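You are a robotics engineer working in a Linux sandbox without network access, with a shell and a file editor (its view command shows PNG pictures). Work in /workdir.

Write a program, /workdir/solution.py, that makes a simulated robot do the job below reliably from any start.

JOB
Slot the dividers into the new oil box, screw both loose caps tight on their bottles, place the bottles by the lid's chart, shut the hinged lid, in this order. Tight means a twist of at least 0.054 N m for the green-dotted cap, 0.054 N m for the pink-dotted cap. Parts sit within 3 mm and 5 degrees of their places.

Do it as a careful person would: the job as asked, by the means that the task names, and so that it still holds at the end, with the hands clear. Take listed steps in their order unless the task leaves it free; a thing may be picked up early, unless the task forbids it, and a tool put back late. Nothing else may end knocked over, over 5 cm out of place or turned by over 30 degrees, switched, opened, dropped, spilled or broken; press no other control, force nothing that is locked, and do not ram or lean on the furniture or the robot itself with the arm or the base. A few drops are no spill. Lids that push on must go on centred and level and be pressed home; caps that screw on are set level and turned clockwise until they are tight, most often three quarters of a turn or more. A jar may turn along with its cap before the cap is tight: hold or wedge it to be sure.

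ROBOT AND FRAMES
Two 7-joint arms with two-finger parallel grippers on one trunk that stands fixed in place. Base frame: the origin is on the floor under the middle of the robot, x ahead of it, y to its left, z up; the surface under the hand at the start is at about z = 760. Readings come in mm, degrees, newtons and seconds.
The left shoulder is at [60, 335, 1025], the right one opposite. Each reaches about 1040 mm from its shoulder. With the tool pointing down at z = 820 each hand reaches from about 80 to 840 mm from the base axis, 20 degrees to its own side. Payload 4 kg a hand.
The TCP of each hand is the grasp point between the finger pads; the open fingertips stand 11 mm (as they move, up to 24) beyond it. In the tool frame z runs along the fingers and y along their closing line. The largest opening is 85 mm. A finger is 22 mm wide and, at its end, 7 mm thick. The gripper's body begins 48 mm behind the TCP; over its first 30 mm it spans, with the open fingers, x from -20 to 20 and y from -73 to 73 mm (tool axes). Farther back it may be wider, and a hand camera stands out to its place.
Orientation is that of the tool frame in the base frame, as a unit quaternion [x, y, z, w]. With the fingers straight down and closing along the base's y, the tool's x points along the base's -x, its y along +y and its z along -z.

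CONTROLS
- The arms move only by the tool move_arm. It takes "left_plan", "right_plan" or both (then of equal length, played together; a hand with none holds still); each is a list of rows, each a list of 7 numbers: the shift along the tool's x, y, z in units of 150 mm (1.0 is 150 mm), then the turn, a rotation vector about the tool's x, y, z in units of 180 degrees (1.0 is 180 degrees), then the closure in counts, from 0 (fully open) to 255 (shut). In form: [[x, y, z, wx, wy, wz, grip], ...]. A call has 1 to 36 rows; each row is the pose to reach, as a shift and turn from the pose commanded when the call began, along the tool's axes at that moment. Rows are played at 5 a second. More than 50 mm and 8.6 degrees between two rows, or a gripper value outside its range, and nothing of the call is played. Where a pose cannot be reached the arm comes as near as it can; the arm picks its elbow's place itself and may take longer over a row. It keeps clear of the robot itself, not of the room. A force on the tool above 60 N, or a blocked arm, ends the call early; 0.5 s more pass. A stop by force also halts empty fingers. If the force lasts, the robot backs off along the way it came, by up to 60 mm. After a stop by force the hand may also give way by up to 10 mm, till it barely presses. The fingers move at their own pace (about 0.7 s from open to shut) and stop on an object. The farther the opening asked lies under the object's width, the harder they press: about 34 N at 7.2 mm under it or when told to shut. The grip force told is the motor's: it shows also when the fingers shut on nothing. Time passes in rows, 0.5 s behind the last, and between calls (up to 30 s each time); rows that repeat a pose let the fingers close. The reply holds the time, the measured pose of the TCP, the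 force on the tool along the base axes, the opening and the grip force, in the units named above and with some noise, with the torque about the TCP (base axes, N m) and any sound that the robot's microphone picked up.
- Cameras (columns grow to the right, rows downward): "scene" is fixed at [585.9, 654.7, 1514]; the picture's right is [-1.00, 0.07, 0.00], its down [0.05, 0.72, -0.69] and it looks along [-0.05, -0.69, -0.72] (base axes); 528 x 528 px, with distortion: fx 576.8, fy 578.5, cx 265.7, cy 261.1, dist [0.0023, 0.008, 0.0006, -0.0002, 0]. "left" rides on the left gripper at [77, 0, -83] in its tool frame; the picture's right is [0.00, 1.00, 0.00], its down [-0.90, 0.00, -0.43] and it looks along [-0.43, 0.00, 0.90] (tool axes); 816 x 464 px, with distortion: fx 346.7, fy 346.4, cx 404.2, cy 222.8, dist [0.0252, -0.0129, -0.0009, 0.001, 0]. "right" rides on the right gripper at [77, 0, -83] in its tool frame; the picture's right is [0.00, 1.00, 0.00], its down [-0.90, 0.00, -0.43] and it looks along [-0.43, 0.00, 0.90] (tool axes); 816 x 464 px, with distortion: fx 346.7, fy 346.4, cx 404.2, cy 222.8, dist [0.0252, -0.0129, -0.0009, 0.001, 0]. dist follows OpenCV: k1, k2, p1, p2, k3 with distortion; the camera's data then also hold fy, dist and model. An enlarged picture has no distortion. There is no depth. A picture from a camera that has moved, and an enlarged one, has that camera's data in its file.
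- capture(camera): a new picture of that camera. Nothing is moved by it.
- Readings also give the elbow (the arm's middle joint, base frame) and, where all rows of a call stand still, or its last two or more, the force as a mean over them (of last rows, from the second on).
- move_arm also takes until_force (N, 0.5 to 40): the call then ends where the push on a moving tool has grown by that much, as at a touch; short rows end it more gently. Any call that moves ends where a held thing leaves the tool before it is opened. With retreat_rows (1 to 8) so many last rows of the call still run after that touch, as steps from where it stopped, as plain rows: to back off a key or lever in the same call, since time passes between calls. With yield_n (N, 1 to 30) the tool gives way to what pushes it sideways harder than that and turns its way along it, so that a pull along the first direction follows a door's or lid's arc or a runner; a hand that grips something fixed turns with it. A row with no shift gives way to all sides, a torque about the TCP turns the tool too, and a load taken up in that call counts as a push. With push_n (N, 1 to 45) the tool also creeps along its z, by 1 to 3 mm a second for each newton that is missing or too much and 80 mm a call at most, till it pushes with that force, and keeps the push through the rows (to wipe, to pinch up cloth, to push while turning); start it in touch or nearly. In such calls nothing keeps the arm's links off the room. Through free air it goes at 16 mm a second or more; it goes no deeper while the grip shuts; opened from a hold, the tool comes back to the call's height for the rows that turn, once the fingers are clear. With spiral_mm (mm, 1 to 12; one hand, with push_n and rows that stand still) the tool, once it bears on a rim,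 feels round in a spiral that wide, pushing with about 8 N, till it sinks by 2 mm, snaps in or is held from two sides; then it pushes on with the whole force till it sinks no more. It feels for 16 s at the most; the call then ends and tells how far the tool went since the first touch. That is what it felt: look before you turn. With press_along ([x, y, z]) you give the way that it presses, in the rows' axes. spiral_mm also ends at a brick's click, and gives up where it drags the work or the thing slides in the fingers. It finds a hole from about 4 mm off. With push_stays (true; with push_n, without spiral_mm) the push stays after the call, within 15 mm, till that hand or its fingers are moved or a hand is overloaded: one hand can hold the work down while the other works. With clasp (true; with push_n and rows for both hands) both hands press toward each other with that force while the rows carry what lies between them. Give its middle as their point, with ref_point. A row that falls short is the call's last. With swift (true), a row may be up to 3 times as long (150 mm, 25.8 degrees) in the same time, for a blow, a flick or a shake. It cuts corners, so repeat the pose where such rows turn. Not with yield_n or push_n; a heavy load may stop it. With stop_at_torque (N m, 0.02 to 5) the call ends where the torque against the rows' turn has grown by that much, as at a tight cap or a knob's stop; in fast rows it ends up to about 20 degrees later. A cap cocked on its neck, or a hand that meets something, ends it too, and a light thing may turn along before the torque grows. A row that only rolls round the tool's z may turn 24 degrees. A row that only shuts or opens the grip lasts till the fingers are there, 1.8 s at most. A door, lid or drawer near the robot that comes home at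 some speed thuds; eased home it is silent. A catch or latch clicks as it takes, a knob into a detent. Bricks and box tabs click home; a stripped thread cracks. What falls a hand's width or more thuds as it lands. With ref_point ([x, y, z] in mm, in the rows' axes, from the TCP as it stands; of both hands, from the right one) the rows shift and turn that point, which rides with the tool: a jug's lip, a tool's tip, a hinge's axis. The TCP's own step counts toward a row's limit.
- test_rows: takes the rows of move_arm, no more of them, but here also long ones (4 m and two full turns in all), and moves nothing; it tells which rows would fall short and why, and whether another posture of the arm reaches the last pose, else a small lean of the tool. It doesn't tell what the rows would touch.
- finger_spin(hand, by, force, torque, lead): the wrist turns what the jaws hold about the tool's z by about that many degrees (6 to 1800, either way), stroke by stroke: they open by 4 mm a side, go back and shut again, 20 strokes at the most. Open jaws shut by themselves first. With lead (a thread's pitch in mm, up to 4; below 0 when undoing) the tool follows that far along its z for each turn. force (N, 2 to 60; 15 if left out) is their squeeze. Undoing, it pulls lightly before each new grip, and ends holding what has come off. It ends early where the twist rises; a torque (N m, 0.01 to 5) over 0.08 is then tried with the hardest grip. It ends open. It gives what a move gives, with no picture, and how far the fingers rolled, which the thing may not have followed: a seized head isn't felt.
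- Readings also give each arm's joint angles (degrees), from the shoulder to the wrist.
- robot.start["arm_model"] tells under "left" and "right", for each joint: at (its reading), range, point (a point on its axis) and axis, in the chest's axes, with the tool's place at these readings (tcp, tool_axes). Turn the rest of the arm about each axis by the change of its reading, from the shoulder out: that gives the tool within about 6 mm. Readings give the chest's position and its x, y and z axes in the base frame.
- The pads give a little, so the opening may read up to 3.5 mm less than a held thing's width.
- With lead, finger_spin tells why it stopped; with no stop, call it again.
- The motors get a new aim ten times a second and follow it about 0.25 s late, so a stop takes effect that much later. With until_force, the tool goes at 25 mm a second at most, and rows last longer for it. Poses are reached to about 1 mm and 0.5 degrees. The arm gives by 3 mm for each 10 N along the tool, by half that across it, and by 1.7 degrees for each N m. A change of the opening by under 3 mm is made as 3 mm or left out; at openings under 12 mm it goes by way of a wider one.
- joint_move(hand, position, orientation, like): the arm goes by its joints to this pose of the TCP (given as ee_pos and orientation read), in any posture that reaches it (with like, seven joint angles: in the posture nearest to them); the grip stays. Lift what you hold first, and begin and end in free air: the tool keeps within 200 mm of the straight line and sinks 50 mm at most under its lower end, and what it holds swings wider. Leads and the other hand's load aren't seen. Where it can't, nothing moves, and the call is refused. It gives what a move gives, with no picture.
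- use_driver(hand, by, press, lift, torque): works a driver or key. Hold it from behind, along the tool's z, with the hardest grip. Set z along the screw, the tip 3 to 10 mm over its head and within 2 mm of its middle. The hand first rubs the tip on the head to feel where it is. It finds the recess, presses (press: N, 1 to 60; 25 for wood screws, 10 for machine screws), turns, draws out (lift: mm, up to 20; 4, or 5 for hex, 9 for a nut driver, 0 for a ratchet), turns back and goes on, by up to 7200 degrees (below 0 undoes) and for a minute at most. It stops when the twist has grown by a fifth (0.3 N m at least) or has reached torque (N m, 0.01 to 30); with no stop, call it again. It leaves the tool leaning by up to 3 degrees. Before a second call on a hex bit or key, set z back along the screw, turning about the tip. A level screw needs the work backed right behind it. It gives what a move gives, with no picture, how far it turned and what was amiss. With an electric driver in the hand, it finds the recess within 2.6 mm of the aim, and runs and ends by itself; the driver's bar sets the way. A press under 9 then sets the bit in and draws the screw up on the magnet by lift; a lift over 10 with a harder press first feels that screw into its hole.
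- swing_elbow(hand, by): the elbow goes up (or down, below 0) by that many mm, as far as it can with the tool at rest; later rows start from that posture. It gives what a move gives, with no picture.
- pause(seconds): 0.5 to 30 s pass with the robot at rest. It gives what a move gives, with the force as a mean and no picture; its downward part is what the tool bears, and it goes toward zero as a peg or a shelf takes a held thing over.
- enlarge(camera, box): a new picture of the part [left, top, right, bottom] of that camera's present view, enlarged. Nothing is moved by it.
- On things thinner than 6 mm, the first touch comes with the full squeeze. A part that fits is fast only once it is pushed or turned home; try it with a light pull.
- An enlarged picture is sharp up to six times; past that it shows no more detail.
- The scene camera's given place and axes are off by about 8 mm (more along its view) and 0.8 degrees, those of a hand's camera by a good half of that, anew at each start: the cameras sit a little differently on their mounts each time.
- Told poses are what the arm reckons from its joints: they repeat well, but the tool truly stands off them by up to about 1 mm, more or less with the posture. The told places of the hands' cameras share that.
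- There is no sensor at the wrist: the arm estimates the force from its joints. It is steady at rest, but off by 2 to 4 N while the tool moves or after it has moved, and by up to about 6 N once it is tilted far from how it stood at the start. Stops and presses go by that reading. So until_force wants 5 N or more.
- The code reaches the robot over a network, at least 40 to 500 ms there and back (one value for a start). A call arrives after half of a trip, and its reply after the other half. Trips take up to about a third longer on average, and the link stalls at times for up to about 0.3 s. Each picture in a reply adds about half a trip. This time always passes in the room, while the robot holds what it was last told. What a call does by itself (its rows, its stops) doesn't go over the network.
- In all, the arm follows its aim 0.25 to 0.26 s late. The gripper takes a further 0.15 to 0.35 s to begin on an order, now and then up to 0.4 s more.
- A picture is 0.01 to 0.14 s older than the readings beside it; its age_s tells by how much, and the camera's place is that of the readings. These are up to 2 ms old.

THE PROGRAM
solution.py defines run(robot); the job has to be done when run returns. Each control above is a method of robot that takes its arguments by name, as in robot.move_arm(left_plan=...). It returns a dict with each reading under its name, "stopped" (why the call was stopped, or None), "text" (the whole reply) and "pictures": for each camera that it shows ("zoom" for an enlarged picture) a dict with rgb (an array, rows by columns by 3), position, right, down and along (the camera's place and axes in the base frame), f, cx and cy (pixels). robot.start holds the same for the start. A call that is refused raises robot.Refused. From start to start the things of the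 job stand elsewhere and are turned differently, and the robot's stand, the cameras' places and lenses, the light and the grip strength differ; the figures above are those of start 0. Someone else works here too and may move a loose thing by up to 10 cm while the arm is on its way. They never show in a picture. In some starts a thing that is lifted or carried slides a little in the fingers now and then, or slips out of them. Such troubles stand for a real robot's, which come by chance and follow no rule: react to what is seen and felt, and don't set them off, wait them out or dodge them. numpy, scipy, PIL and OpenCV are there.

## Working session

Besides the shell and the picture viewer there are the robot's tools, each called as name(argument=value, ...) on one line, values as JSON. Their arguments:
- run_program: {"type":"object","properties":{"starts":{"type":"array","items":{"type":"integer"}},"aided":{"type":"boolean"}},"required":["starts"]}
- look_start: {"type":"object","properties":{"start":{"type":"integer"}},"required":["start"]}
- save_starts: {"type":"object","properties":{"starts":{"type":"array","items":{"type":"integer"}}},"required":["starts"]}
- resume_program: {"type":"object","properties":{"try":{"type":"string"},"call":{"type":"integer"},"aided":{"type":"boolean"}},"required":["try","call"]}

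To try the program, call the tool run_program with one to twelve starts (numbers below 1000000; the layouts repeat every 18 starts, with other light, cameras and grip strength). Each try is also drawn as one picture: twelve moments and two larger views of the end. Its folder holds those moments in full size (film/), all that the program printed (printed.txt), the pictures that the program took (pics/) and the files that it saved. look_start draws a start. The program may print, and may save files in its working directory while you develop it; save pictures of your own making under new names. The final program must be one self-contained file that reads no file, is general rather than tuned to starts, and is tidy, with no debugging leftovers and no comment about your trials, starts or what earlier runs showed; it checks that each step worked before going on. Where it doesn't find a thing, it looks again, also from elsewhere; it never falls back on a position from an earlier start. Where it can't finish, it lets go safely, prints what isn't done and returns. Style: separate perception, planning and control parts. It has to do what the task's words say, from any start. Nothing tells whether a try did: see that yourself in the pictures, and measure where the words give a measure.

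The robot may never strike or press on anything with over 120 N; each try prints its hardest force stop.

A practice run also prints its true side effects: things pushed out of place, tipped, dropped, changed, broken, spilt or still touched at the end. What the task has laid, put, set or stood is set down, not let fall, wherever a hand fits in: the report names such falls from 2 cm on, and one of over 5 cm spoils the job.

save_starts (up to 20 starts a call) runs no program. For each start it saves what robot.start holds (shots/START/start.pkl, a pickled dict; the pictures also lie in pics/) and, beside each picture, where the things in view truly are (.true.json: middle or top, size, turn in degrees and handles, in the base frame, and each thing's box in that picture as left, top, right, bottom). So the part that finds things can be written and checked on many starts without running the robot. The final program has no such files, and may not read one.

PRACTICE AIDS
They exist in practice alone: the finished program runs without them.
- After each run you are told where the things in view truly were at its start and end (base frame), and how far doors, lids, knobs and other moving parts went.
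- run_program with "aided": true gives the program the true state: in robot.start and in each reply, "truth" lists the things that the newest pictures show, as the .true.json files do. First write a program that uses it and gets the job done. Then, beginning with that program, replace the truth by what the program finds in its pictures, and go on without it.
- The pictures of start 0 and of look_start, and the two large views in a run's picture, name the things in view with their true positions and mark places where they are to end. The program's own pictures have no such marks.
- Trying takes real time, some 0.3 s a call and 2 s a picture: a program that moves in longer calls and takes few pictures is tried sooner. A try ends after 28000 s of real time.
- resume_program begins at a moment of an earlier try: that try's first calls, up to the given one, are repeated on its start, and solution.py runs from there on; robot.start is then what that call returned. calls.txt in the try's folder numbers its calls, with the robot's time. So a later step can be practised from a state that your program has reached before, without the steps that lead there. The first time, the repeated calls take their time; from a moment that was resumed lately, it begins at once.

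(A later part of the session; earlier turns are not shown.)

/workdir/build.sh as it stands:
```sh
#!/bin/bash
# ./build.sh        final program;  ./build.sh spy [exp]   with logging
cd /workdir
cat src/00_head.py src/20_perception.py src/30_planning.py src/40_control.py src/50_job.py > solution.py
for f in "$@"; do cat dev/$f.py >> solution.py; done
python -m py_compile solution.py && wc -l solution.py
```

run_program(starts=[1008,1009,1010,1011,1012,1013,1014,1015,1016,1017,1018,1019])

```text
start 1008: the program ran to its end; ended at 1355 s after 772 calls; force stops 0; side effects: none; picture: runs/043_start1008/film.png
truly, at the start (base frame, mm): long divider middle [660.0, -215.0, 785.0], turned -90.0 degrees; short divider middle [560.0, -215.0, 785.0], turned -90.0 degrees; long divider middle [610.0, -215.0, 785.0], turned -90.0 degrees; short divider middle [510.0, -215.0, 785.0], turned -90.0 degrees; patchouli oil bottle middle [600.0, 163.0, 799.0], turned -115.0 degrees; lime oil bottle middle [540.0, 105.0, 797.0], turned -78.0 degrees; clove oil bottle middle [660.0, 105.0, 799.0], turned -91.0 degrees; jasmine oil bottle middle [660.0, 221.0, 799.0], turned -104.0 degrees; chamomile oil bottle middle [608.0, 297.0, 773.0], turned -6.0 degrees; rose oil bottle middle [540.0, 159.0, 797.0], turned -80.0 degrees; pepper oil bottle middle [600.0, 101.0, 799.0], turned -93.0 degrees; mandarin oil bottle middle [544.0, 299.0, 772.0], turned 173.0 degrees; juniper oil bottle middle [660.0, 159.0, 799.0], turned -69.0 degrees; green-dotted cap middle [432.0, 130.0, 770.0], turned -97.0 degrees; pink-dotted cap middle [495.0, 183.0, 778.0], turned -113.0 degrees; hinged lid middle [703.0, -20.0, 868.0], turned to 108.0 degrees (shut 0.0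, open 108.0)
truly, at the end (base frame, mm): long divider middle [590.0, -2.0, 790.0], turned 0.0 degrees; short divider middle [610.0, -21.0, 790.0], turned -90.0 degrees; long divider middle [591.0, -39.0, 790.0], turned 0.0 degrees; short divider middle [571.0, -21.0, 790.0], turned -90.0 degrees; patchouli oil bottle middle [630.0, 16.0, 804.0], turned -146.0 degrees; lime oil bottle middle [631.0, -21.0, 802.0], turned -154.0 degrees; clove oil bottle middle [631.0, -57.0, 804.0], turned -121.0 degrees; jasmine oil bottle middle [591.0, 16.0, 804.0], turned -134.0 degrees; chamomile oil bottle middle [591.0, -21.0, 804.0], turned -89.0 degrees; rose oil bottle middle [591.0, -56.0, 802.0], turned 163.0 degrees; pepper oil bottle middle [551.0, 15.0, 804.0], turned -123.0 degrees; mandarin oil bottle middle [551.0, -20.0, 804.0], turned -175.0 degrees; juniper oil bottle middle [550.0, -56.0, 804.0], turned -99.0 degrees; green-dotted cap middle [631.0, -21.0, 825.0], turned -78.0 degrees; pink-dotted cap middle [591.0, -56.0, 825.0], turned 102.0 degrees; hinged lid middle [590.0, -20.0, 840.0], turned to -0.0 degrees (shut 0.0, open 108.0)
truly, parts that move: hinged lid turns from 0 (shut) to 108 (open) degrees: 108 at the start, -0 to 108 on the way, -0 at the end
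Done: finding the box and reading its chart
Done: slotting the dividers
Done: screwing the caps tight
Done: placing the bottles
Done: shutting the lid

start 1009: the program ran to its end; ended at 999 s after 684 calls; force stops 0; side effects: none; picture: runs/043_start1009/film.png
truly, at the start (base frame, mm): long divider middle [560.0, -265.0, 785.0], turned -90.0 degrees; short divider middle [460.0, -265.0, 785.0], turned -90.0 degrees; long divider middle [510.0, -265.0, 785.0], turned -90.0 degrees; short divider middle [410.0, -265.0, 785.0], turned -90.0 degrees; patchouli oil bottle middle [500.0, 113.0, 799.0], turned -115.0 degrees; lime oil bottle middle [440.0, 55.0, 797.0], turned -78.0 degrees; clove oil bottle middle [560.0, 55.0, 799.0], turned -91.0 degrees; jasmine oil bottle middle [560.0, 171.0, 799.0], turned -104.0 degrees; chamomile oil bottle middle [541.0, 252.0, 772.0], turned -177.0 degrees; rose oil bottle middle [402.0, 100.0, 797.0], turned -25.0 degrees; pepper oil bottle middle [500.0, 51.0, 799.0], turned -93.0 degrees; mandarin oil bottle middle [462.0, 203.0, 799.0], turned -41.0 degrees; juniper oil bottle middle [560.0, 109.0, 799.0], turned -69.0 degrees; green-dotted cap middle [384.0, 12.0, 778.0], turned -172.0 degrees; pink-dotted cap middle [352.0, 105.0, 778.0], turned -176.0 degrees; hinged lid middle [603.0, -70.0, 868.0], turned to 108.0 degrees (shut 0.0, open 108.0)
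truly, at the end (base frame, mm): long divider middle [490.0, -53.0, 790.0], turned 0.0 degrees; short divider middle [510.0, -71.0, 790.0], turned -90.0 degrees; long divider middle [490.0, -89.0, 790.0], turned 0.0 degrees; short divider middle [471.0, -71.0, 790.0], turned -90.0 degrees; patchouli oil bottle middle [530.0, -35.0, 804.0], turned -130.0 degrees; lime oil bottle middle [530.0, -71.0, 802.0], turned -155.0 degrees; clove oil bottle middle [531.0, -108.0, 804.0], turned -120.0 degrees; jasmine oil bottle middle [491.0, -34.0, 804.0], turned -134.0 degrees; chamomile oil bottle middle [491.0, -71.0, 804.0], turned -170.0 degrees; rose oil bottle middle [490.0, -108.0, 802.0], turned -134.0 degrees; pepper oil bottle middle [451.0, -34.0, 804.0], turned -78.0 degrees; mandarin oil bottle middle [450.0, -71.0, 804.0], turned -70.0 degrees; juniper oil bottle middle [452.0, -107.0, 804.0], turned -84.0 degrees; green-dotted cap middle [530.0, -71.0, 825.0], turned 50.0 degrees; pink-dotted cap middle [490.0, -108.0, 825.0], turned 46.0 degrees; hinged lid middle [490.0, -71.0, 840.0], turned to -0.0 degrees (shut 0.0, open 108.0)
truly, parts that move: hinged lid turns from 0 (shut) to 108 (open) degrees: 108 at the start, -0 to 108 on the way, -0 at the end
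Done: finding the box and reading its chart
Done: slotting the dividers
Done: screwing the caps tight
Done: placing the bottles
Done: shutting the lid

start 1010: the program ran to its end; ended at 1077 s after 703 calls; force stops 0; side effects: none; picture: runs/043_start1010/film.png
truly, at the start (base frame, mm): long divider middle [560.0, -215.0, 785.0], turned -90.0 degrees; short divider middle [460.0, -215.0, 785.0], turned -90.0 degrees; long divider middle [510.0, -215.0, 785.0], turned -90.0 degrees; short divider middle [410.0, -215.0, 785.0], turned -90.0 degrees; patchouli oil bottle middle [493.0, 156.0, 799.0], turned -98.0 degrees; lime oil bottle middle [428.0, 116.0, 797.0], turned 76.0 degrees; clove oil bottle middle [560.0, 105.0, 799.0], turned -91.0 degrees; jasmine oil bottle middle [563.0, 301.0, 790.0], turned -167.0 degrees; chamomile oil bottle middle [511.0, 247.0, 799.0], turned 51.0 degrees; rose oil bottle middle [440.0, 159.0, 797.0], turned -80.0 degrees; pepper oil bottle middle [493.0, 109.0, 799.0], turned 74.0 degrees; mandarin oil bottle middle [404.0, 236.0, 799.0], turned -19.0 degrees; juniper oil bottle middle [560.0, 159.0, 799.0], turned -69.0 degrees; green-dotted cap middle [370.0, 121.0, 778.0], turned 88.0 degrees; pink-dotted cap middle [325.0, 175.0, 769.0], turned 152.0 degrees; hinged lid middle [603.0, -20.0, 868.0], turned to 108.0 degrees (shut 0.0, open 108.0)
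truly, at the end (base frame, mm): long divider middle [491.0, -2.0, 790.0], turned 0.0 degrees; short divider middle [511.0, -21.0, 790.0], turned -90.0 degrees; long divider middle [491.0, -39.0, 790.0], turned 0.0 degrees; short divider middle [471.0, -21.0, 790.0], turned -90.0 degrees; patchouli oil bottle middle [529.0, 17.0, 804.0], turned -22.0 degrees; lime oil bottle middle [531.0, -21.0, 802.0], turned -31.0 degrees; clove oil bottle middle [531.0, -57.0, 804.0], turned -91.0 degrees; jasmine oil bottle middle [492.0, 17.0, 804.0], turned 148.0 degrees; chamomile oil bottle middle [491.0, -20.0, 804.0], turned 22.0 degrees; rose oil bottle middle [491.0, -57.0, 802.0], turned -143.0 degrees; pepper oil bottle middle [451.0, 16.0, 804.0], turned 74.0 degrees; mandarin oil bottle middle [452.0, -20.0, 804.0], turned -64.0 degrees; juniper oil bottle middle [452.0, -57.0, 804.0], turned -99.0 degrees; green-dotted cap middle [531.0, -21.0, 825.0], turned -44.0 degrees; pink-dotted cap middle [491.0, -57.0, 825.0], turned 54.0 degrees; hinged lid middle [491.0, -20.0, 840.0], turned to -0.0 degrees (shut 0.0, open 108.0)
truly, parts that move: hinged lid turns from 0 (shut) to 108 (open) degrees: 108 at the start, -0 to 108 on the way, -0 at the end
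Done: finding the box and reading its chart
Setback: the thing slipped out of the fingers
Done: slotting the dividers
Done: screwing the caps tight
Done: placing the bottles
Done: shutting the lid

start 1011: the program ran to its end; ended at 1005 s after 665 calls; force stops 0; side effects: none; picture: runs/043_start1011/film.png
truly, at the start (base frame, mm): long divider middle [610.0, -215.0, 785.0], turned -90.0 degrees; short divider middle [510.0, -215.0, 785.0], turned -90.0 degrees; long divider middle [560.0, -215.0, 785.0], turned -90.0 degrees; short divider middle [460.0, -215.0, 785.0], turned -90.0 degrees; patchouli oil bottle middle [550.0, 163.0, 799.0], turned -115.0 degrees; lime oil bottle middle [486.0, 74.0, 797.0], turned 103.0 degrees; clove oil bottle middle [593.0, 120.0, 799.0], turned 85.0 degrees; jasmine oil bottle middle [617.0, 253.0, 799.0], turned -33.0 degrees; chamomile oil bottle middle [550.0, 217.0, 799.0], turned -67.0 degrees; rose oil bottle middle [490.0, 159.0, 797.0], turned -80.0 degrees; pepper oil bottle middle [550.0, 101.0, 799.0], turned -93.0 degrees; mandarin oil bottle middle [470.0, 240.0, 799.0], turned -171.0 degrees; juniper oil bottle middle [634.0, 169.0, 799.0], turned -18.0 degrees; green-dotted cap middle [441.0, 3.0, 778.0], turned -69.0 degrees; pink-dotted cap middle [433.0, 159.0, 778.0], turned -90.0 degrees; hinged lid middle [653.0, -20.0, 868.0], turned to 108.0 degrees (shut 0.0, open 108.0)
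truly, at the end (base frame, mm): long divider middle [541.0, -3.0, 790.0], turned 0.0 degrees; short divider middle [561.0, -21.0, 790.0], turned -90.0 degrees; long divider middle [541.0, -39.0, 790.0], turned 0.0 degrees; short divider middle [521.0, -21.0, 790.0], turned -90.0 degrees; patchouli oil bottle middle [581.0, 16.0, 804.0], turned -25.0 degrees; lime oil bottle middle [580.0, -20.0, 802.0], turned 72.0 degrees; clove oil bottle middle [581.0, -57.0, 804.0], turned 40.0 degrees; jasmine oil bottle middle [540.0, 16.0, 804.0], turned -61.0 degrees; chamomile oil bottle middle [541.0, -21.0, 804.0], turned -97.0 degrees; rose oil bottle middle [540.0, -57.0, 802.0], turned 175.0 degrees; pepper oil bottle middle [501.0, 16.0, 804.0], turned -123.0 degrees; mandarin oil bottle middle [501.0, -21.0, 804.0], turned 159.0 degrees; juniper oil bottle middle [502.0, -57.0, 804.0], turned -48.0 degrees; green-dotted cap middle [580.0, -20.0, 825.0], turned -154.0 degrees; pink-dotted cap middle [540.0, -57.0, 825.0], turned 129.0 degrees; hinged lid middle [541.0, -21.0, 840.0], turned to -0.0 degrees (shut 0.0, open 108.0)
truly, parts that move: hinged lid turns from 0 (shut) to 108 (open) degrees: 108 at the start, -0 to 108 on the way, -0 at the end
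Done: finding the box and reading its chart
Done: slotting the dividers
Done: screwing the caps tight
Done: placing the bottles
Done: shutting the lid

start 1012: the program ran to its end; ended at 1108 s after 729 calls; force stops 0; side effects: none; picture: runs/043_start1012/film.png
truly, at the start (base frame, mm): long divider middle [610.0, -115.0, 785.0], turned -90.0 degrees; short divider middle [510.0, -115.0, 785.0], turned -90.0 degrees; long divider middle [560.0, -115.0, 785.0], turned -90.0 degrees; short divider middle [460.0, -115.0, 785.0], turned -90.0 degrees; patchouli oil bottle middle [550.0, 263.0, 799.0], turned -115.0 degrees; lime oil bottle middle [497.0, 190.0, 797.0], turned 24.0 degrees; clove oil bottle middle [610.0, 205.0, 799.0], turned -91.0 degrees; jasmine oil bottle middle [654.0, 397.0, 773.0], turned -168.0 degrees; chamomile oil bottle middle [550.0, 317.0, 799.0], turned -67.0 degrees; rose oil bottle middle [490.0, 259.0, 797.0], turned -80.0 degrees; pepper oil bottle middle [550.0, 201.0, 799.0], turned -93.0 degrees; mandarin oil bottle middle [402.0, 337.0, 799.0], turned -60.0 degrees; juniper oil bottle middle [610.0, 259.0, 799.0], turned -69.0 degrees; green-dotted cap middle [379.0, 178.0, 769.0], turned -62.0 degrees; pink-dotted cap middle [381.0, 279.0, 769.0], turned 157.0 degrees; hinged lid middle [653.0, 80.0, 868.0], turned to 108.0 degrees (shut 0.0, open 108.0)
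truly, at the end (base frame, mm): long divider middle [539.0, 98.0, 790.0], turned 0.0 degrees; short divider middle [559.0, 80.0, 790.0], turned -90.0 degrees; long divider middle [540.0, 61.0, 790.0], turned 0.0 degrees; short divider middle [520.0, 79.0, 790.0], turned -90.0 degrees; patchouli oil bottle middle [578.0, 117.0, 804.0], turned -40.0 degrees; lime oil bottle middle [580.0, 80.0, 802.0], turned -64.0 degrees; clove oil bottle middle [579.0, 44.0, 804.0], turned -136.0 degrees; jasmine oil bottle middle [540.0, 116.0, 804.0], turned 126.0 degrees; chamomile oil bottle middle [540.0, 80.0, 804.0], turned -112.0 degrees; rose oil bottle middle [540.0, 44.0, 802.0], turned 164.0 degrees; pepper oil bottle middle [500.0, 117.0, 804.0], turned -123.0 degrees; mandarin oil bottle middle [500.0, 81.0, 804.0], turned -105.0 degrees; juniper oil bottle middle [499.0, 44.0, 804.0], turned -84.0 degrees; green-dotted cap middle [580.0, 80.0, 825.0], turned 168.0 degrees; pink-dotted cap middle [540.0, 44.0, 825.0], turned -22.0 degrees; hinged lid middle [540.0, 80.0, 840.0], turned to -0.0 degrees (shut 0.0, open 108.0)
truly, parts that move: hinged lid turns from 0 (shut) to 108 (open) degrees: 108 at the start, -0 to 108 on the way, -0 at the end
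Done: finding the box and reading its chart
Done: slotting the dividers
Done: screwing the caps tight
Done: placing the bottles
Done: shutting the lid

start 1013: the program ran to its end; ended at 1328 s after 889 calls; force stops 0; side effects: none; picture: runs/043_start1013/film.png
truly, at the start (base frame, mm): long divider middle [710.0, -165.0, 785.0], turned -90.0 degrees; short divider middle [610.0, -165.0, 785.0], turned -90.0 degrees; long divider middle [660.0, -165.0, 785.0], turned -90.0 degrees; short divider middle [560.0, -165.0, 785.0], turned -90.0 degrees; patchouli oil bottle middle [650.0, 213.0, 799.0], turned -115.0 degrees; lime oil bottle middle [587.0, 140.0, 797.0], turned -163.0 degrees; clove oil bottle middle [710.0, 155.0, 799.0], turned -91.0 degrees; jasmine oil bottle middle [730.0, 343.0, 772.0], turned -1.0 degrees; chamomile oil bottle middle [651.0, 298.0, 799.0], turned -112.0 degrees; rose oil bottle middle [590.0, 209.0, 797.0], turned -80.0 degrees; pepper oil bottle middle [637.0, 171.0, 799.0], turned -1.0 degrees; mandarin oil bottle middle [567.0, 303.0, 799.0], turned 28.0 degrees; juniper oil bottle middle [704.0, 223.0, 799.0], turned -116.0 degrees; green-dotted cap middle [504.0, 127.0, 778.0], turned -27.0 degrees; pink-dotted cap middle [475.0, 236.0, 770.0], turned 88.0 degrees; hinged lid middle [753.0, 30.0, 868.0], turned to 108.0 degrees (shut 0.0, open 108.0)
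truly, at the end (base frame, mm): long divider middle [641.0, 48.0, 790.0], turned -180.0 degrees; short divider middle [661.0, 29.0, 790.0], turned -90.0 degrees; long divider middle [641.0, 11.0, 790.0], turned 0.0 degrees; short divider middle [621.0, 29.0, 790.0], turned -90.0 degrees; patchouli oil bottle middle [680.0, 67.0, 804.0], turned -40.0 degrees; lime oil bottle middle [681.0, 30.0, 802.0], turned 104.0 degrees; clove oil bottle middle [681.0, -7.0, 804.0], turned -121.0 degrees; jasmine oil bottle middle [642.0, 66.0, 804.0], turned -74.0 degrees; chamomile oil bottle middle [642.0, 30.0, 804.0], turned -153.0 degrees; rose oil bottle middle [642.0, -8.0, 802.0], turned -148.0 degrees; pepper oil bottle middle [601.0, 66.0, 804.0], turned 44.0 degrees; mandarin oil bottle middle [602.0, 30.0, 804.0], turned -32.0 degrees; juniper oil bottle middle [601.0, -7.0, 804.0], turned -44.0 degrees; green-dotted cap middle [681.0, 30.0, 825.0], turned -134.0 degrees; pink-dotted cap middle [642.0, -8.0, 825.0], turned -119.0 degrees; hinged lid middle [641.0, 30.0, 840.0], turned to -0.0 degrees (shut 0.0, open 108.0)
truly, parts that move: hinged lid turns from 0 (shut) to 108 (open) degrees: 108 at the start, -0 to 108 on the way, -0 at the end
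Done: finding the box and reading its chart
Done: slotting the dividers
Setback: the thing slipped out of the fingers
Done: screwing the caps tight
Setback: the thing slipped out of the fingers
Done: placing the bottles
Done: shutting the lid

start 1014: the program ran to its end; ended at 971 s after 650 calls; force stops 0; side effects: none; picture: runs/043_start1014/film.png
truly, at the start (base frame, mm): long divider middle [560.0, -165.0, 785.0], turned -90.0 degrees; short divider middle [460.0, -165.0, 785.0], turned -90.0 degrees; long divider middle [510.0, -165.0, 785.0], turned -90.0 degrees; short divider middle [410.0, -165.0, 785.0], turned -90.0 degrees; patchouli oil bottle middle [500.0, 213.0, 799.0], turned -115.0 degrees; lime oil bottle middle [439.0, 139.0, 797.0], turned -81.0 degrees; clove oil bottle middle [556.0, 136.0, 799.0], turned 137.0 degrees; jasmine oil bottle middle [537.0, 380.0, 790.0], turned -19.0 degrees; chamomile oil bottle middle [532.0, 272.0, 799.0], turned 95.0 degrees; rose oil bottle middle [416.0, 198.0, 797.0], turned -80.0 degrees; pepper oil bottle middle [497.0, 122.0, 799.0], turned 68.0 degrees; mandarin oil bottle middle [399.0, 246.0, 799.0], turned -11.0 degrees; juniper oil bottle middle [587.0, 228.0, 799.0], turned 14.0 degrees; green-dotted cap middle [352.0, 141.0, 778.0], turned 115.0 degrees; pink-dotted cap middle [329.0, 227.0, 769.0], turned -104.0 degrees; hinged lid middle [603.0, 30.0, 868.0], turned to 108.0 degrees (shut 0.0, open 108.0)
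truly, at the end (base frame, mm): long divider middle [490.0, 48.0, 790.0], turned 0.0 degrees; short divider middle [510.0, 29.0, 790.0], turned -90.0 degrees; long divider middle [490.0, 11.0, 790.0], turned 0.0 degrees; short divider middle [471.0, 30.0, 790.0], turned -90.0 degrees; patchouli oil bottle middle [529.0, 67.0, 804.0], turned -145.0 degrees; lime oil bottle middle [531.0, 30.0, 802.0], turned 179.0 degrees; clove oil bottle middle [530.0, -6.0, 804.0], turned 92.0 degrees; jasmine oil bottle middle [491.0, 68.0, 804.0], turned -64.0 degrees; chamomile oil bottle middle [491.0, 31.0, 804.0], turned 65.0 degrees; rose oil bottle middle [491.0, -6.0, 802.0], turned 164.0 degrees; pepper oil bottle middle [451.0, 67.0, 804.0], turned 113.0 degrees; mandarin oil bottle middle [451.0, 30.0, 804.0], turned -41.0 degrees; juniper oil bottle middle [451.0, -6.0, 804.0], turned -16.0 degrees; green-dotted cap middle [531.0, 30.0, 825.0], turned -7.0 degrees; pink-dotted cap middle [491.0, -6.0, 825.0], turned 95.0 degrees; hinged lid middle [490.0, 30.0, 840.0], turned to -0.0 degrees (shut 0.0, open 108.0)
truly, parts that move: hinged lid turns from 0 (shut) to 108 (open) degrees: 108 at the start, -0 to 108 on the way, -0 at the end
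Done: finding the box and reading its chart
Done: slotting the dividers
Done: screwing the caps tight
Done: placing the bottles
Done: shutting the lid

start 1015: the program ran to its end; ended at 1179 s after 756 calls; force stops 0; side effects: none; picture: runs/043_start1015/film.png
truly, at the start (base frame, mm): long divider middle [660.0, -115.0, 785.0], turned -90.0 degrees; short divider middle [560.0, -115.0, 785.0], turned -90.0 degrees; long divider middle [610.0, -115.0, 785.0], turned -90.0 degrees; short divider middle [510.0, -115.0, 785.0], turned -90.0 degrees; patchouli oil bottle middle [600.0, 263.0, 799.0], turned -115.0 degrees; lime oil bottle middle [527.0, 208.0, 797.0], turned -26.0 degrees; clove oil bottle middle [657.0, 173.0, 799.0], turned -151.0 degrees; jasmine oil bottle middle [705.0, 404.0, 790.0], turned 16.0 degrees; chamomile oil bottle middle [613.0, 428.0, 790.0], turned 137.0 degrees; rose oil bottle middle [540.0, 259.0, 797.0], turned -80.0 degrees; pepper oil bottle middle [617.0, 220.0, 799.0], turned -93.0 degrees; mandarin oil bottle middle [572.0, 341.0, 799.0], turned -2.0 degrees; juniper oil bottle middle [660.0, 259.0, 799.0], turned -69.0 degrees; green-dotted cap middle [465.0, 175.0, 778.0], turned 100.0 degrees; pink-dotted cap middle [495.0, 258.0, 778.0], turned -172.0 degrees; hinged lid middle [703.0, 80.0, 868.0], turned to 108.0 degrees (shut 0.0, open 108.0)
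truly, at the end (base frame, mm): long divider middle [590.0, 98.0, 790.0], turned 0.0 degrees; short divider middle [570.0, 79.0, 790.0], turned 90.0 degrees; long divider middle [590.0, 61.0, 790.0], turned 0.0 degrees; short divider middle [610.0, 79.0, 790.0], turned -90.0 degrees; patchouli oil bottle middle [629.0, 117.0, 804.0], turned -40.0 degrees; lime oil bottle middle [629.0, 79.0, 802.0], turned -137.0 degrees; clove oil bottle middle [630.0, 42.0, 804.0], turned -151.0 degrees; jasmine oil bottle middle [589.0, 116.0, 804.0], turned -29.0 degrees; chamomile oil bottle middle [591.0, 81.0, 804.0], turned 77.0 degrees; rose oil bottle middle [589.0, 42.0, 802.0], turned 158.0 degrees; pepper oil bottle middle [551.0, 116.0, 804.0], turned -105.0 degrees; mandarin oil bottle middle [551.0, 79.0, 804.0], turned -62.0 degrees; juniper oil bottle middle [551.0, 43.0, 804.0], turned -99.0 degrees; green-dotted cap middle [629.0, 79.0, 825.0], turned -37.0 degrees; pink-dotted cap middle [589.0, 42.0, 825.0], turned 49.0 degrees; hinged lid middle [590.0, 80.0, 840.0], turned to -0.0 degrees (shut 0.0, open 108.0)
truly, parts that move: hinged lid turns from 0 (shut) to 108 (open) degrees: 108 at the start, -0 to 108 on the way, -0 at the end
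Done: finding the box and reading its chart
Setback: the thing slipped out of the fingers
Done: slotting the dividers
Done: screwing the caps tight
Setback: the thing slipped out of the fingers
Done: placing the bottles
Done: shutting the lid

start 1016: the program ran to its end; ended at 1332 s after 722 calls; force stops 0; side effects: none; picture: runs/043_start1016/film.png
truly, at the start (base frame, mm): long divider middle [660.0, -165.0, 785.0], turned -90.0 degrees; short divider middle [560.0, -165.0, 785.0], turned -90.0 degrees; long divider middle [610.0, -165.0, 785.0], turned -90.0 degrees; short divider middle [510.0, -165.0, 785.0], turned -90.0 degrees; patchouli oil bottle middle [600.0, 213.0, 799.0], turned -115.0 degrees; lime oil bottle middle [507.0, 133.0, 797.0], turned -120.0 degrees; clove oil bottle middle [660.0, 155.0, 799.0], turned -91.0 degrees; jasmine oil bottle middle [660.0, 271.0, 799.0], turned -104.0 degrees; chamomile oil bottle middle [600.0, 267.0, 799.0], turned -67.0 degrees; rose oil bottle middle [526.0, 198.0, 797.0], turned 158.0 degrees; pepper oil bottle middle [616.0, 160.0, 799.0], turned -99.0 degrees; mandarin oil bottle middle [540.0, 271.0, 799.0], turned -106.0 degrees; juniper oil bottle middle [685.0, 221.0, 799.0], turned -139.0 degrees; green-dotted cap middle [491.0, 73.0, 778.0], turned -90.0 degrees; pink-dotted cap middle [432.0, 198.0, 770.0], turned -96.0 degrees; hinged lid middle [703.0, 30.0, 868.0], turned to 108.0 degrees (shut 0.0, open 108.0)
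truly, at the end (base frame, mm): long divider middle [590.0, 48.0, 790.0], turned 0.0 degrees; short divider middle [610.0, 29.0, 790.0], turned -90.0 degrees; long divider middle [590.0, 11.0, 790.0], turned 0.0 degrees; short divider middle [570.0, 29.0, 790.0], turned -90.0 degrees; patchouli oil bottle middle [629.0, 66.0, 804.0], turned -40.0 degrees; lime oil bottle middle [629.0, 30.0, 802.0], turned 170.0 degrees; clove oil bottle middle [630.0, -7.0, 804.0], turned -136.0 degrees; jasmine oil bottle middle [591.0, 66.0, 804.0], turned -149.0 degrees; chamomile oil bottle middle [591.0, 30.0, 804.0], turned -112.0 degrees; rose oil bottle middle [591.0, -8.0, 802.0], turned 36.0 degrees; pepper oil bottle middle [551.0, 66.0, 804.0], turned -114.0 degrees; mandarin oil bottle middle [551.0, 29.0, 804.0], turned -136.0 degrees; juniper oil bottle middle [551.0, -7.0, 804.0], turned -154.0 degrees; green-dotted cap middle [629.0, 30.0, 825.0], turned 169.0 degrees; pink-dotted cap middle [591.0, -8.0, 825.0], turned -127.0 degrees; hinged lid middle [590.0, 29.0, 840.0], turned to -0.0 degrees (shut 0.0, open 108.0)
truly, parts that move: hinged lid turns from 0 (shut) to 108 (open) degrees: 108 at the start, -0 to 108 on the way, -0 at the end
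Done: finding the box and reading its chart
Done: slotting the dividers
Done: screwing the caps tight
Done: placing the bottles
Done: shutting the lid

start 1017: the program ran to its end; ended at 1411 s after 826 calls; force stops 0; side effects: none; picture: runs/043_start1017/film.png
truly, at the start (base frame, mm): long divider middle [560.0, -65.0, 785.0], turned -90.0 degrees; short divider middle [460.0, -65.0, 785.0], turned -90.0 degrees; long divider middle [510.0, -65.0, 785.0], turned -90.0 degrees; short divider middle [410.0, -65.0, 785.0], turned -90.0 degrees; patchouli oil bottle middle [500.0, 313.0, 799.0], turned -115.0 degrees; lime oil bottle middle [427.0, 243.0, 797.0], turned 29.0 degrees; clove oil bottle middle [560.0, 255.0, 799.0], turned -91.0 degrees; jasmine oil bottle middle [554.0, 440.0, 772.0], turned 179.0 degrees; chamomile oil bottle middle [531.0, 359.0, 799.0], turned -168.0 degrees; rose oil bottle middle [440.0, 309.0, 797.0], turned -80.0 degrees; pepper oil bottle middle [494.0, 221.0, 799.0], turned -82.0 degrees; mandarin oil bottle middle [442.0, 440.0, 772.0], turned -180.0 degrees; juniper oil bottle middle [571.0, 306.0, 799.0], turned 45.0 degrees; green-dotted cap middle [326.0, 264.0, 770.0], turned -80.0 degrees; pink-dotted cap middle [383.0, 309.0, 778.0], turned -90.0 degrees; hinged lid middle [603.0, 130.0, 868.0], turned to 108.0 degrees (shut 0.0, open 108.0)
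truly, at the end (base frame, mm): long divider middle [491.0, 148.0, 790.0], turned 0.0 degrees; short divider middle [511.0, 129.0, 790.0], turned -90.0 degrees; long divider middle [491.0, 111.0, 790.0], turned 0.0 degrees; short divider middle [471.0, 130.0, 790.0], turned -90.0 degrees; patchouli oil bottle middle [530.0, 167.0, 804.0], turned -55.0 degrees; lime oil bottle middle [531.0, 130.0, 802.0], turned -89.0 degrees; clove oil bottle middle [531.0, 93.0, 804.0], turned -136.0 degrees; jasmine oil bottle middle [491.0, 166.0, 804.0], turned 129.0 degrees; chamomile oil bottle middle [491.0, 131.0, 804.0], turned 147.0 degrees; rose oil bottle middle [492.0, 94.0, 802.0], turned 145.0 degrees; pepper oil bottle middle [451.0, 167.0, 804.0], turned -37.0 degrees; mandarin oil bottle middle [452.0, 130.0, 804.0], turned 155.0 degrees; juniper oil bottle middle [451.0, 94.0, 804.0], turned 15.0 degrees; green-dotted cap middle [531.0, 130.0, 825.0], turned 25.0 degrees; pink-dotted cap middle [492.0, 94.0, 825.0], turned 108.0 degrees; hinged lid middle [491.0, 130.0, 840.0], turned to -0.0 degrees (shut 0.0, open 108.0)
truly, parts that move: hinged lid turns from 0 (shut) to 108 (open) degrees: 108 at the start, -0 to 108 on the way, -0 at the end
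Done: finding the box and reading its chart
Done: slotting the dividers
Setback: the thing is not where it was
Done: screwing the caps tight
Setback: the thing met something before it was down
Done: placing the bottles
Done: shutting the lid

start 1018: the program ran to its end; ended at 1080 s after 665 calls; force stops 0; side effects: none; picture: runs/043_start1018/film.png
truly, at the start (base frame, mm): long divider middle [610.0, -215.0, 785.0], turned -90.0 degrees; short divider middle [510.0, -215.0, 785.0], turned -90.0 degrees; long divider middle [560.0, -215.0, 785.0], turned -90.0 degrees; short divider middle [460.0, -215.0, 785.0], turned -90.0 degrees; patchouli oil bottle middle [550.0, 163.0, 799.0], turned -115.0 degrees; lime oil bottle middle [480.0, 83.0, 797.0], turned 58.0 degrees; clove oil bottle middle [610.0, 105.0, 799.0], turned -91.0 degrees; jasmine oil bottle middle [582.0, 322.0, 790.0], turned 66.0 degrees; chamomile oil bottle middle [586.0, 228.0, 799.0], turned -107.0 degrees; rose oil bottle middle [490.0, 159.0, 797.0], turned -80.0 degrees; pepper oil bottle middle [550.0, 101.0, 799.0], turned -93.0 degrees; mandarin oil bottle middle [511.0, 279.0, 790.0], turned -2.0 degrees; juniper oil bottle middle [610.0, 159.0, 799.0], turned -69.0 degrees; green-dotted cap middle [382.0, 84.0, 769.0], turned 171.0 degrees; pink-dotted cap middle [378.0, 150.0, 769.0], turned 38.0 degrees; hinged lid middle [653.0, -20.0, 868.0], turned to 108.0 degrees (shut 0.0, open 108.0)
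truly, at the end (base frame, mm): long divider middle [541.0, -3.0, 790.0], turned 0.0 degrees; short divider middle [561.0, -21.0, 790.0], turned -90.0 degrees; long divider middle [541.0, -39.0, 790.0], turned 0.0 degrees; short divider middle [521.0, -21.0, 790.0], turned -90.0 degrees; patchouli oil bottle middle [581.0, 16.0, 804.0], turned -40.0 degrees; lime oil bottle middle [580.0, -20.0, 802.0], turned -15.0 degrees; clove oil bottle middle [581.0, -58.0, 804.0], turned -121.0 degrees; jasmine oil bottle middle [542.0, 17.0, 804.0], turned 21.0 degrees; chamomile oil bottle middle [542.0, -21.0, 804.0], turned -150.0 degrees; rose oil bottle middle [541.0, -57.0, 802.0], turned 176.0 degrees; pepper oil bottle middle [502.0, 16.0, 804.0], turned -123.0 degrees; mandarin oil bottle middle [502.0, -21.0, 804.0], turned -62.0 degrees; juniper oil bottle middle [501.0, -57.0, 804.0], turned -99.0 degrees; green-dotted cap middle [580.0, -20.0, 825.0], turned 88.0 degrees; pink-dotted cap middle [541.0, -57.0, 825.0], turned -114.0 degrees; hinged lid middle [541.0, -21.0, 840.0], turned to -0.0 degrees (shut 0.0, open 108.0)
truly, parts that move: hinged lid turns from 0 (shut) to 108 (open) degrees: 108 at the start, -0 to 108 on the way, -0 at the end
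Done: finding the box and reading its chart
Done: slotting the dividers
Done: screwing the caps tight
Done: placing the bottles
Done: shutting the lid

start 1019: the program ran to its end; ended at 1096 s after 713 calls; force stops 0; side effects: none; picture: runs/043_start1019/film.png
truly, at the start (base frame, mm): long divider middle [610.0, -215.0, 785.0], turned -90.0 degrees; short divider middle [510.0, -215.0, 785.0], turned -90.0 degrees; long divider middle [560.0, -215.0, 785.0], turned -90.0 degrees; short divider middle [460.0, -215.0, 785.0], turned -90.0 degrees; patchouli oil bottle middle [550.0, 163.0, 799.0], turned -115.0 degrees; lime oil bottle middle [501.0, 78.0, 797.0], turned 79.0 degrees; clove oil bottle middle [610.0, 105.0, 799.0], turned -91.0 degrees; jasmine oil bottle middle [634.0, 221.0, 799.0], turned -17.0 degrees; chamomile oil bottle middle [557.0, 251.0, 799.0], turned 176.0 degrees; rose oil bottle middle [490.0, 159.0, 797.0], turned -80.0 degrees; pepper oil bottle middle [550.0, 101.0, 799.0], turned -93.0 degrees; mandarin oil bottle middle [516.0, 247.0, 799.0], turned -108.0 degrees; juniper oil bottle middle [632.0, 164.0, 799.0], turned 41.0 degrees; green-dotted cap middle [445.0, 71.0, 778.0], turned -36.0 degrees; pink-dotted cap middle [406.0, 160.0, 778.0], turned 167.0 degrees; hinged lid middle [653.0, -20.0, 868.0], turned to 108.0 degrees (shut 0.0, open 108.0)
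truly, at the end (base frame, mm): long divider middle [540.0, -2.0, 790.0], turned 0.0 degrees; short divider middle [560.0, -21.0, 790.0], turned -90.0 degrees; long divider middle [540.0, -39.0, 790.0], turned 0.0 degrees; short divider middle [520.0, -21.0, 790.0], turned -90.0 degrees; patchouli oil bottle middle [579.0, 17.0, 804.0], turned -40.0 degrees; lime oil bottle middle [580.0, -19.0, 802.0], turned 32.0 degrees; clove oil bottle middle [581.0, -57.0, 804.0], turned -121.0 degrees; jasmine oil bottle middle [541.0, 16.0, 804.0], turned -47.0 degrees; chamomile oil bottle middle [541.0, -19.0, 804.0], turned 146.0 degrees; rose oil bottle middle [541.0, -56.0, 802.0], turned 120.0 degrees; pepper oil bottle middle [501.0, 18.0, 804.0], turned -123.0 degrees; mandarin oil bottle middle [501.0, -19.0, 804.0], turned -137.0 degrees; juniper oil bottle middle [501.0, -56.0, 804.0], turned 11.0 degrees; green-dotted cap middle [580.0, -19.0, 825.0], turned -105.0 degrees; pink-dotted cap middle [541.0, -56.0, 825.0], turned -9.0 degrees; hinged lid middle [540.0, -20.0, 840.0], turned to -0.0 degrees (shut 0.0, open 108.0)
truly, parts that move: hinged lid turns from 0 (shut) to 108 (open) degrees: 108 at the start, -0 to 108 on the way, -0 at the end
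Done: finding the box and reading its chart
Done: slotting the dividers
Setback: the thing slipped out of the fingers
Done: screwing the caps tight
Done: placing the bottles
Done: shutting the lid
```

View /workdir/runs/043_start1017/film.png

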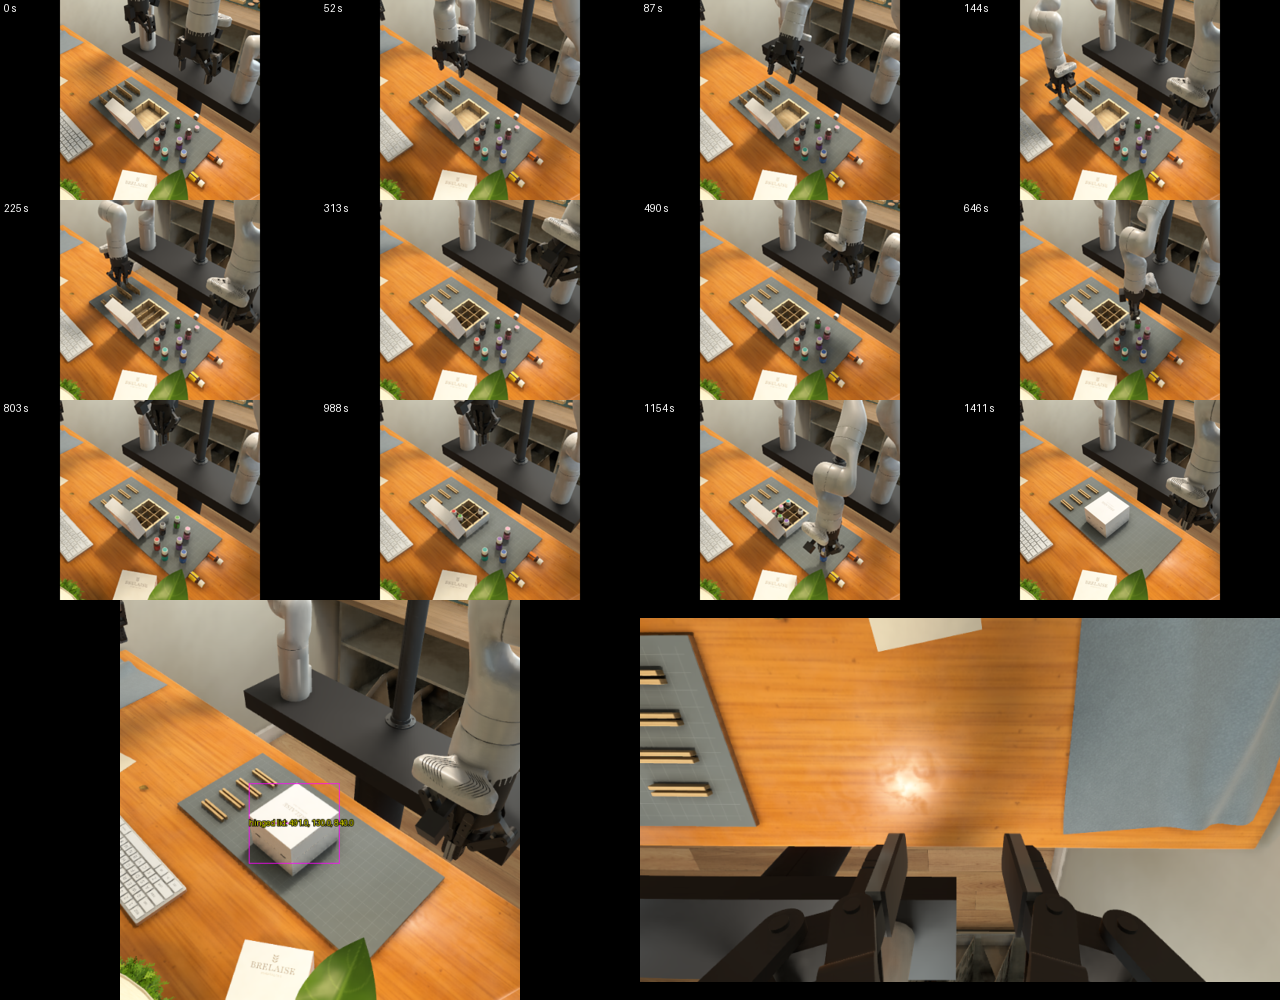

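```bash
cd /workdir && head -5 runs/043_start1017/calls.txt | cut -c1-250; grep -n -i "stop\|touch\|force" runs/043_start1017/calls.txt | wc -l; grep -n -i "spin" runs/043_start1017/calls.txt | cut -c1-300; sed -n '/    def lower/,/^    def [a-km-z]/p' src/40_control.py
```

```text
1 6.8 s joint_move
2 8.2 s move_arm
3 9.4 s pause
4 9.7 s capture
5 13.5 s move_arm
0
253:253 440.9 s finger_spin
422:422 756.5 s finger_spin
    def lower(self, goal, expected, force=6.0, step=5.0):
        """Goes slowly until it touches or arrives. Tells how far above the goal it ended.

        The force reading can jump by itself, so a touch higher up than expected is tried once more.
        """
        self.follow([goal], shift=step, until_force=force)
        if self.read("ee_pos")[2] - goal[2] > expected:
            self.rise(3.0)
            self.follow([goal], shift=step, until_force=force)
        return self.read("ee_pos")[2] - goal[2]

    def press(self, force):
```

```bash
cd /workdir && ./build.sh spy
```

```text
2653 solution.py
```

run_program(starts=[1017,902], aided=true)

```text
start 1017: the program ran to its end; ended at 1490 s after 870 calls; force stops 0; side effects: none; picture: runs/044_start1017/film.png
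truly, at the start (base frame, mm): long divider middle [560.0, -65.0, 785.0], turned -90.0 degrees; short divider middle [460.0, -65.0, 785.0], turned -90.0 degrees; long divider middle [510.0, -65.0, 785.0], turned -90.0 degrees; short divider middle [410.0, -65.0, 785.0], turned -90.0 degrees; patchouli oil bottle middle [500.0, 313.0, 799.0], turned -115.0 degrees; lime oil bottle middle [427.0, 243.0, 797.0], turned 29.0 degrees; clove oil bottle middle [560.0, 255.0, 799.0], turned -91.0 degrees; jasmine oil bottle middle [554.0, 440.0, 772.0], turned 179.0 degrees; chamomile oil bottle middle [531.0, 359.0, 799.0], turned -168.0 degrees; rose oil bottle middle [440.0, 309.0, 797.0], turned -80.0 degrees; pepper oil bottle middle [494.0, 221.0, 799.0], turned -82.0 degrees; mandarin oil bottle middle [442.0, 440.0, 772.0], turned -180.0 degrees; juniper oil bottle middle [571.0, 306.0, 799.0], turned 45.0 degrees; green-dotted cap middle [326.0, 264.0, 770.0], turned -80.0 degrees; pink-dotted cap middle [383.0, 309.0, 778.0], turned -90.0 degrees; hinged lid middle [603.0, 130.0, 868.0], turned to 108.0 degrees (shut 0.0, open 108.0)
truly, at the end (base frame, mm): long divider middle [491.0, 148.0, 790.0], turned 0.0 degrees; short divider middle [471.0, 129.0, 790.0], turned 90.0 degrees; long divider middle [491.0, 111.0, 790.0], turned 0.0 degrees; short divider middle [511.0, 129.0, 790.0], turned -90.0 degrees; patchouli oil bottle middle [530.0, 167.0, 804.0], turned -55.0 degrees; lime oil bottle middle [530.0, 130.0, 802.0], turned -88.0 degrees; clove oil bottle middle [530.0, 94.0, 804.0], turned -136.0 degrees; jasmine oil bottle middle [491.0, 166.0, 804.0], turned 125.0 degrees; chamomile oil bottle middle [491.0, 130.0, 804.0], turned 147.0 degrees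; rose oil bottle middle [492.0, 94.0, 802.0], turned 164.0 degrees; pepper oil bottle middle [452.0, 166.0, 804.0], turned -37.0 degrees; mandarin oil bottle middle [452.0, 130.0, 804.0], turned 171.0 degrees; juniper oil bottle middle [452.0, 93.0, 804.0], turned 15.0 degrees; green-dotted cap middle [530.0, 130.0, 825.0], turned 26.0 degrees; pink-dotted cap middle [492.0, 94.0, 825.0], turned 127.0 degrees; hinged lid middle [491.0, 130.0, 840.0], turned to -0.0 degrees (shut 0.0, open 108.0)
truly, parts that move: hinged lid turns from 0 (shut) to 108 (open) degrees: 108 at the start, -0 to 108 on the way, -0 at the end
                                                                                                                                                                                                                                                                                                                                                                                                                                                                                                                                                                                                                                                                                                                                                                                                                                                                                                                                                                                                                                                                                                                                                                                                                                                                                                                                                                                                                                                                                                                                                                                                                                                                                                                                                                                                                                      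                                                                                                                                                                                                                                                                                                                                                                                                                                                                                                                                                                                                                                                                                                                                         
END t 1490.2 cpu 70

start 902: the program ran to its end; ended at 1128 s after 739 calls; force stops 0; side effects: none; picture: runs/044_start902/film.png
truly, at the start (base frame, mm): long divider middle [560.0, -215.0, 785.0], turned -90.0 degrees; short divider middle [460.0, -215.0, 785.0], turned -90.0 degrees; long divider middle [510.0, -215.0, 785.0], turned -90.0 degrees; short divider middle [410.0, -215.0, 785.0], turned -90.0 degrees; patchouli oil bottle middle [493.0, 156.0, 799.0], turned -98.0 degrees; lime oil bottle middle [428.0, 116.0, 797.0], turned 76.0 degrees; clove oil bottle middle [560.0, 105.0, 799.0], turned -91.0 degrees; jasmine oil bottle middle [563.0, 301.0, 790.0], turned -167.0 degrees; chamomile oil bottle middle [511.0, 247.0, 799.0], turned 51.0 degrees; rose oil bottle middle [440.0, 159.0, 797.0], turned -80.0 degrees; pepper oil bottle middle [493.0, 109.0, 799.0], turned 74.0 degrees; mandarin oil bottle middle [404.0, 236.0, 799.0], turned -19.0 degrees; juniper oil bottle middle [560.0, 159.0, 799.0], turned -69.0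 degrees; green-dotted cap middle [370.0, 121.0, 778.0], turned 88.0 degrees; pink-dotted cap middle [325.0, 175.0, 769.0], turned 152.0 degrees; hinged lid middle [603.0, -20.0, 868.0], turned to 108.0 degrees (shut 0.0, open 108.0)
truly, at the end (base frame, mm): long divider middle [491.0, -2.0, 790.0], turned 0.0 degrees; short divider middle [511.0, -21.0, 790.0], turned -90.0 degrees; long divider middle [491.0, -39.0, 790.0], turned 0.0 degrees; short divider middle [471.0, -21.0, 790.0], turned -90.0 degrees; patchouli oil bottle middle [530.0, 17.0, 804.0], turned -53.0 degrees; lime oil bottle middle [532.0, -21.0, 802.0], turned -12.0 degrees; clove oil bottle middle [532.0, -57.0, 804.0], turned -91.0 degrees; jasmine oil bottle middle [492.0, 17.0, 804.0], turned 148.0 degrees; chamomile oil bottle middle [491.0, -21.0, 804.0], turned 22.0 degrees; rose oil bottle middle [491.0, -57.0, 802.0], turned 102.0 degrees; pepper oil bottle middle [452.0, 16.0, 804.0], turned 89.0 degrees; mandarin oil bottle middle [451.0, -21.0, 804.0], turned -59.0 degrees; juniper oil bottle middle [452.0, -58.0, 804.0], turned -99.0 degrees; green-dotted cap middle [532.0, -21.0, 825.0], turned -25.0 degrees; pink-dotted cap middle [491.0, -57.0, 825.0], turned -61.0 degrees; hinged lid middle [491.0, -20.0, 840.0], turned to -0.0 degrees (shut 0.0, open 108.0)
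truly, parts that move: hinged lid turns from 0 (shut) to 108 (open) degrees: 108 at the start, -0 to 108 on the way, -0 at the end
                                                                                                                                                                                                                                                                                                                                                                                                                                                                                                                                                                                                                                                                                                                                                                                                                                                                                                                                                                                                                                                                                                                                                                                                                                                                                                                                                                                                                                                                                                                                                                                                                                                                                                                                                                                                                                                                                                                                                                                                                                                                                                                                                                                                                                                                                                                                                            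                                                                                                                                                                                                                   
END t 1128.2 cpu 51
```

```bash
cd /workdir && cp old/solution_043.py solution.py; for s in 1017 902; do echo == $s; grep -n "Setback" runs/044_start$s/printed.txt; grep -h "fing " runs/044_start$s/printed.txt | sed 's/.* t [0-9.]* //' | cut -c1-260; done; for s in 1017 902; do n=$(grep -n "met something" runs/044_start$s/printed.txt | head -1 | cut -d: -f1); [ -n "$n" ] && sed -n "$((n-22)),$((n+12))p" runs/044_start$s/printed.txt | sed 's/ J \[[^]]*\]//' | cut -c1-210; done
```

```text
== 1017
178:Setback: the thing slipped out of the fingers
595:Setback: the thing is not where it was
['fingers rolled: 2.0', 'strokes: 2', 'stopped: the twist at the wrist rose to the torque asked for']
['fingers rolled: 2.0', 'strokes: 2', 'stopped: the twist at the wrist rose to the torque asked for']
== 902
657:Setback: the thing slipped out of the fingers
['fingers rolled: 2.0', 'strokes: 2', 'stopped: the twist at the wrist rose to the torque asked for']
['fingers rolled: 2.0', 'strokes: 2', 'stopped: the twist at the wrist rose to the torque asked for']
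```

```bash
cd /workdir && ./build.sh && cmp solution.py old/solution_043.py && echo same
```

```text
2555 solution.py
same
```

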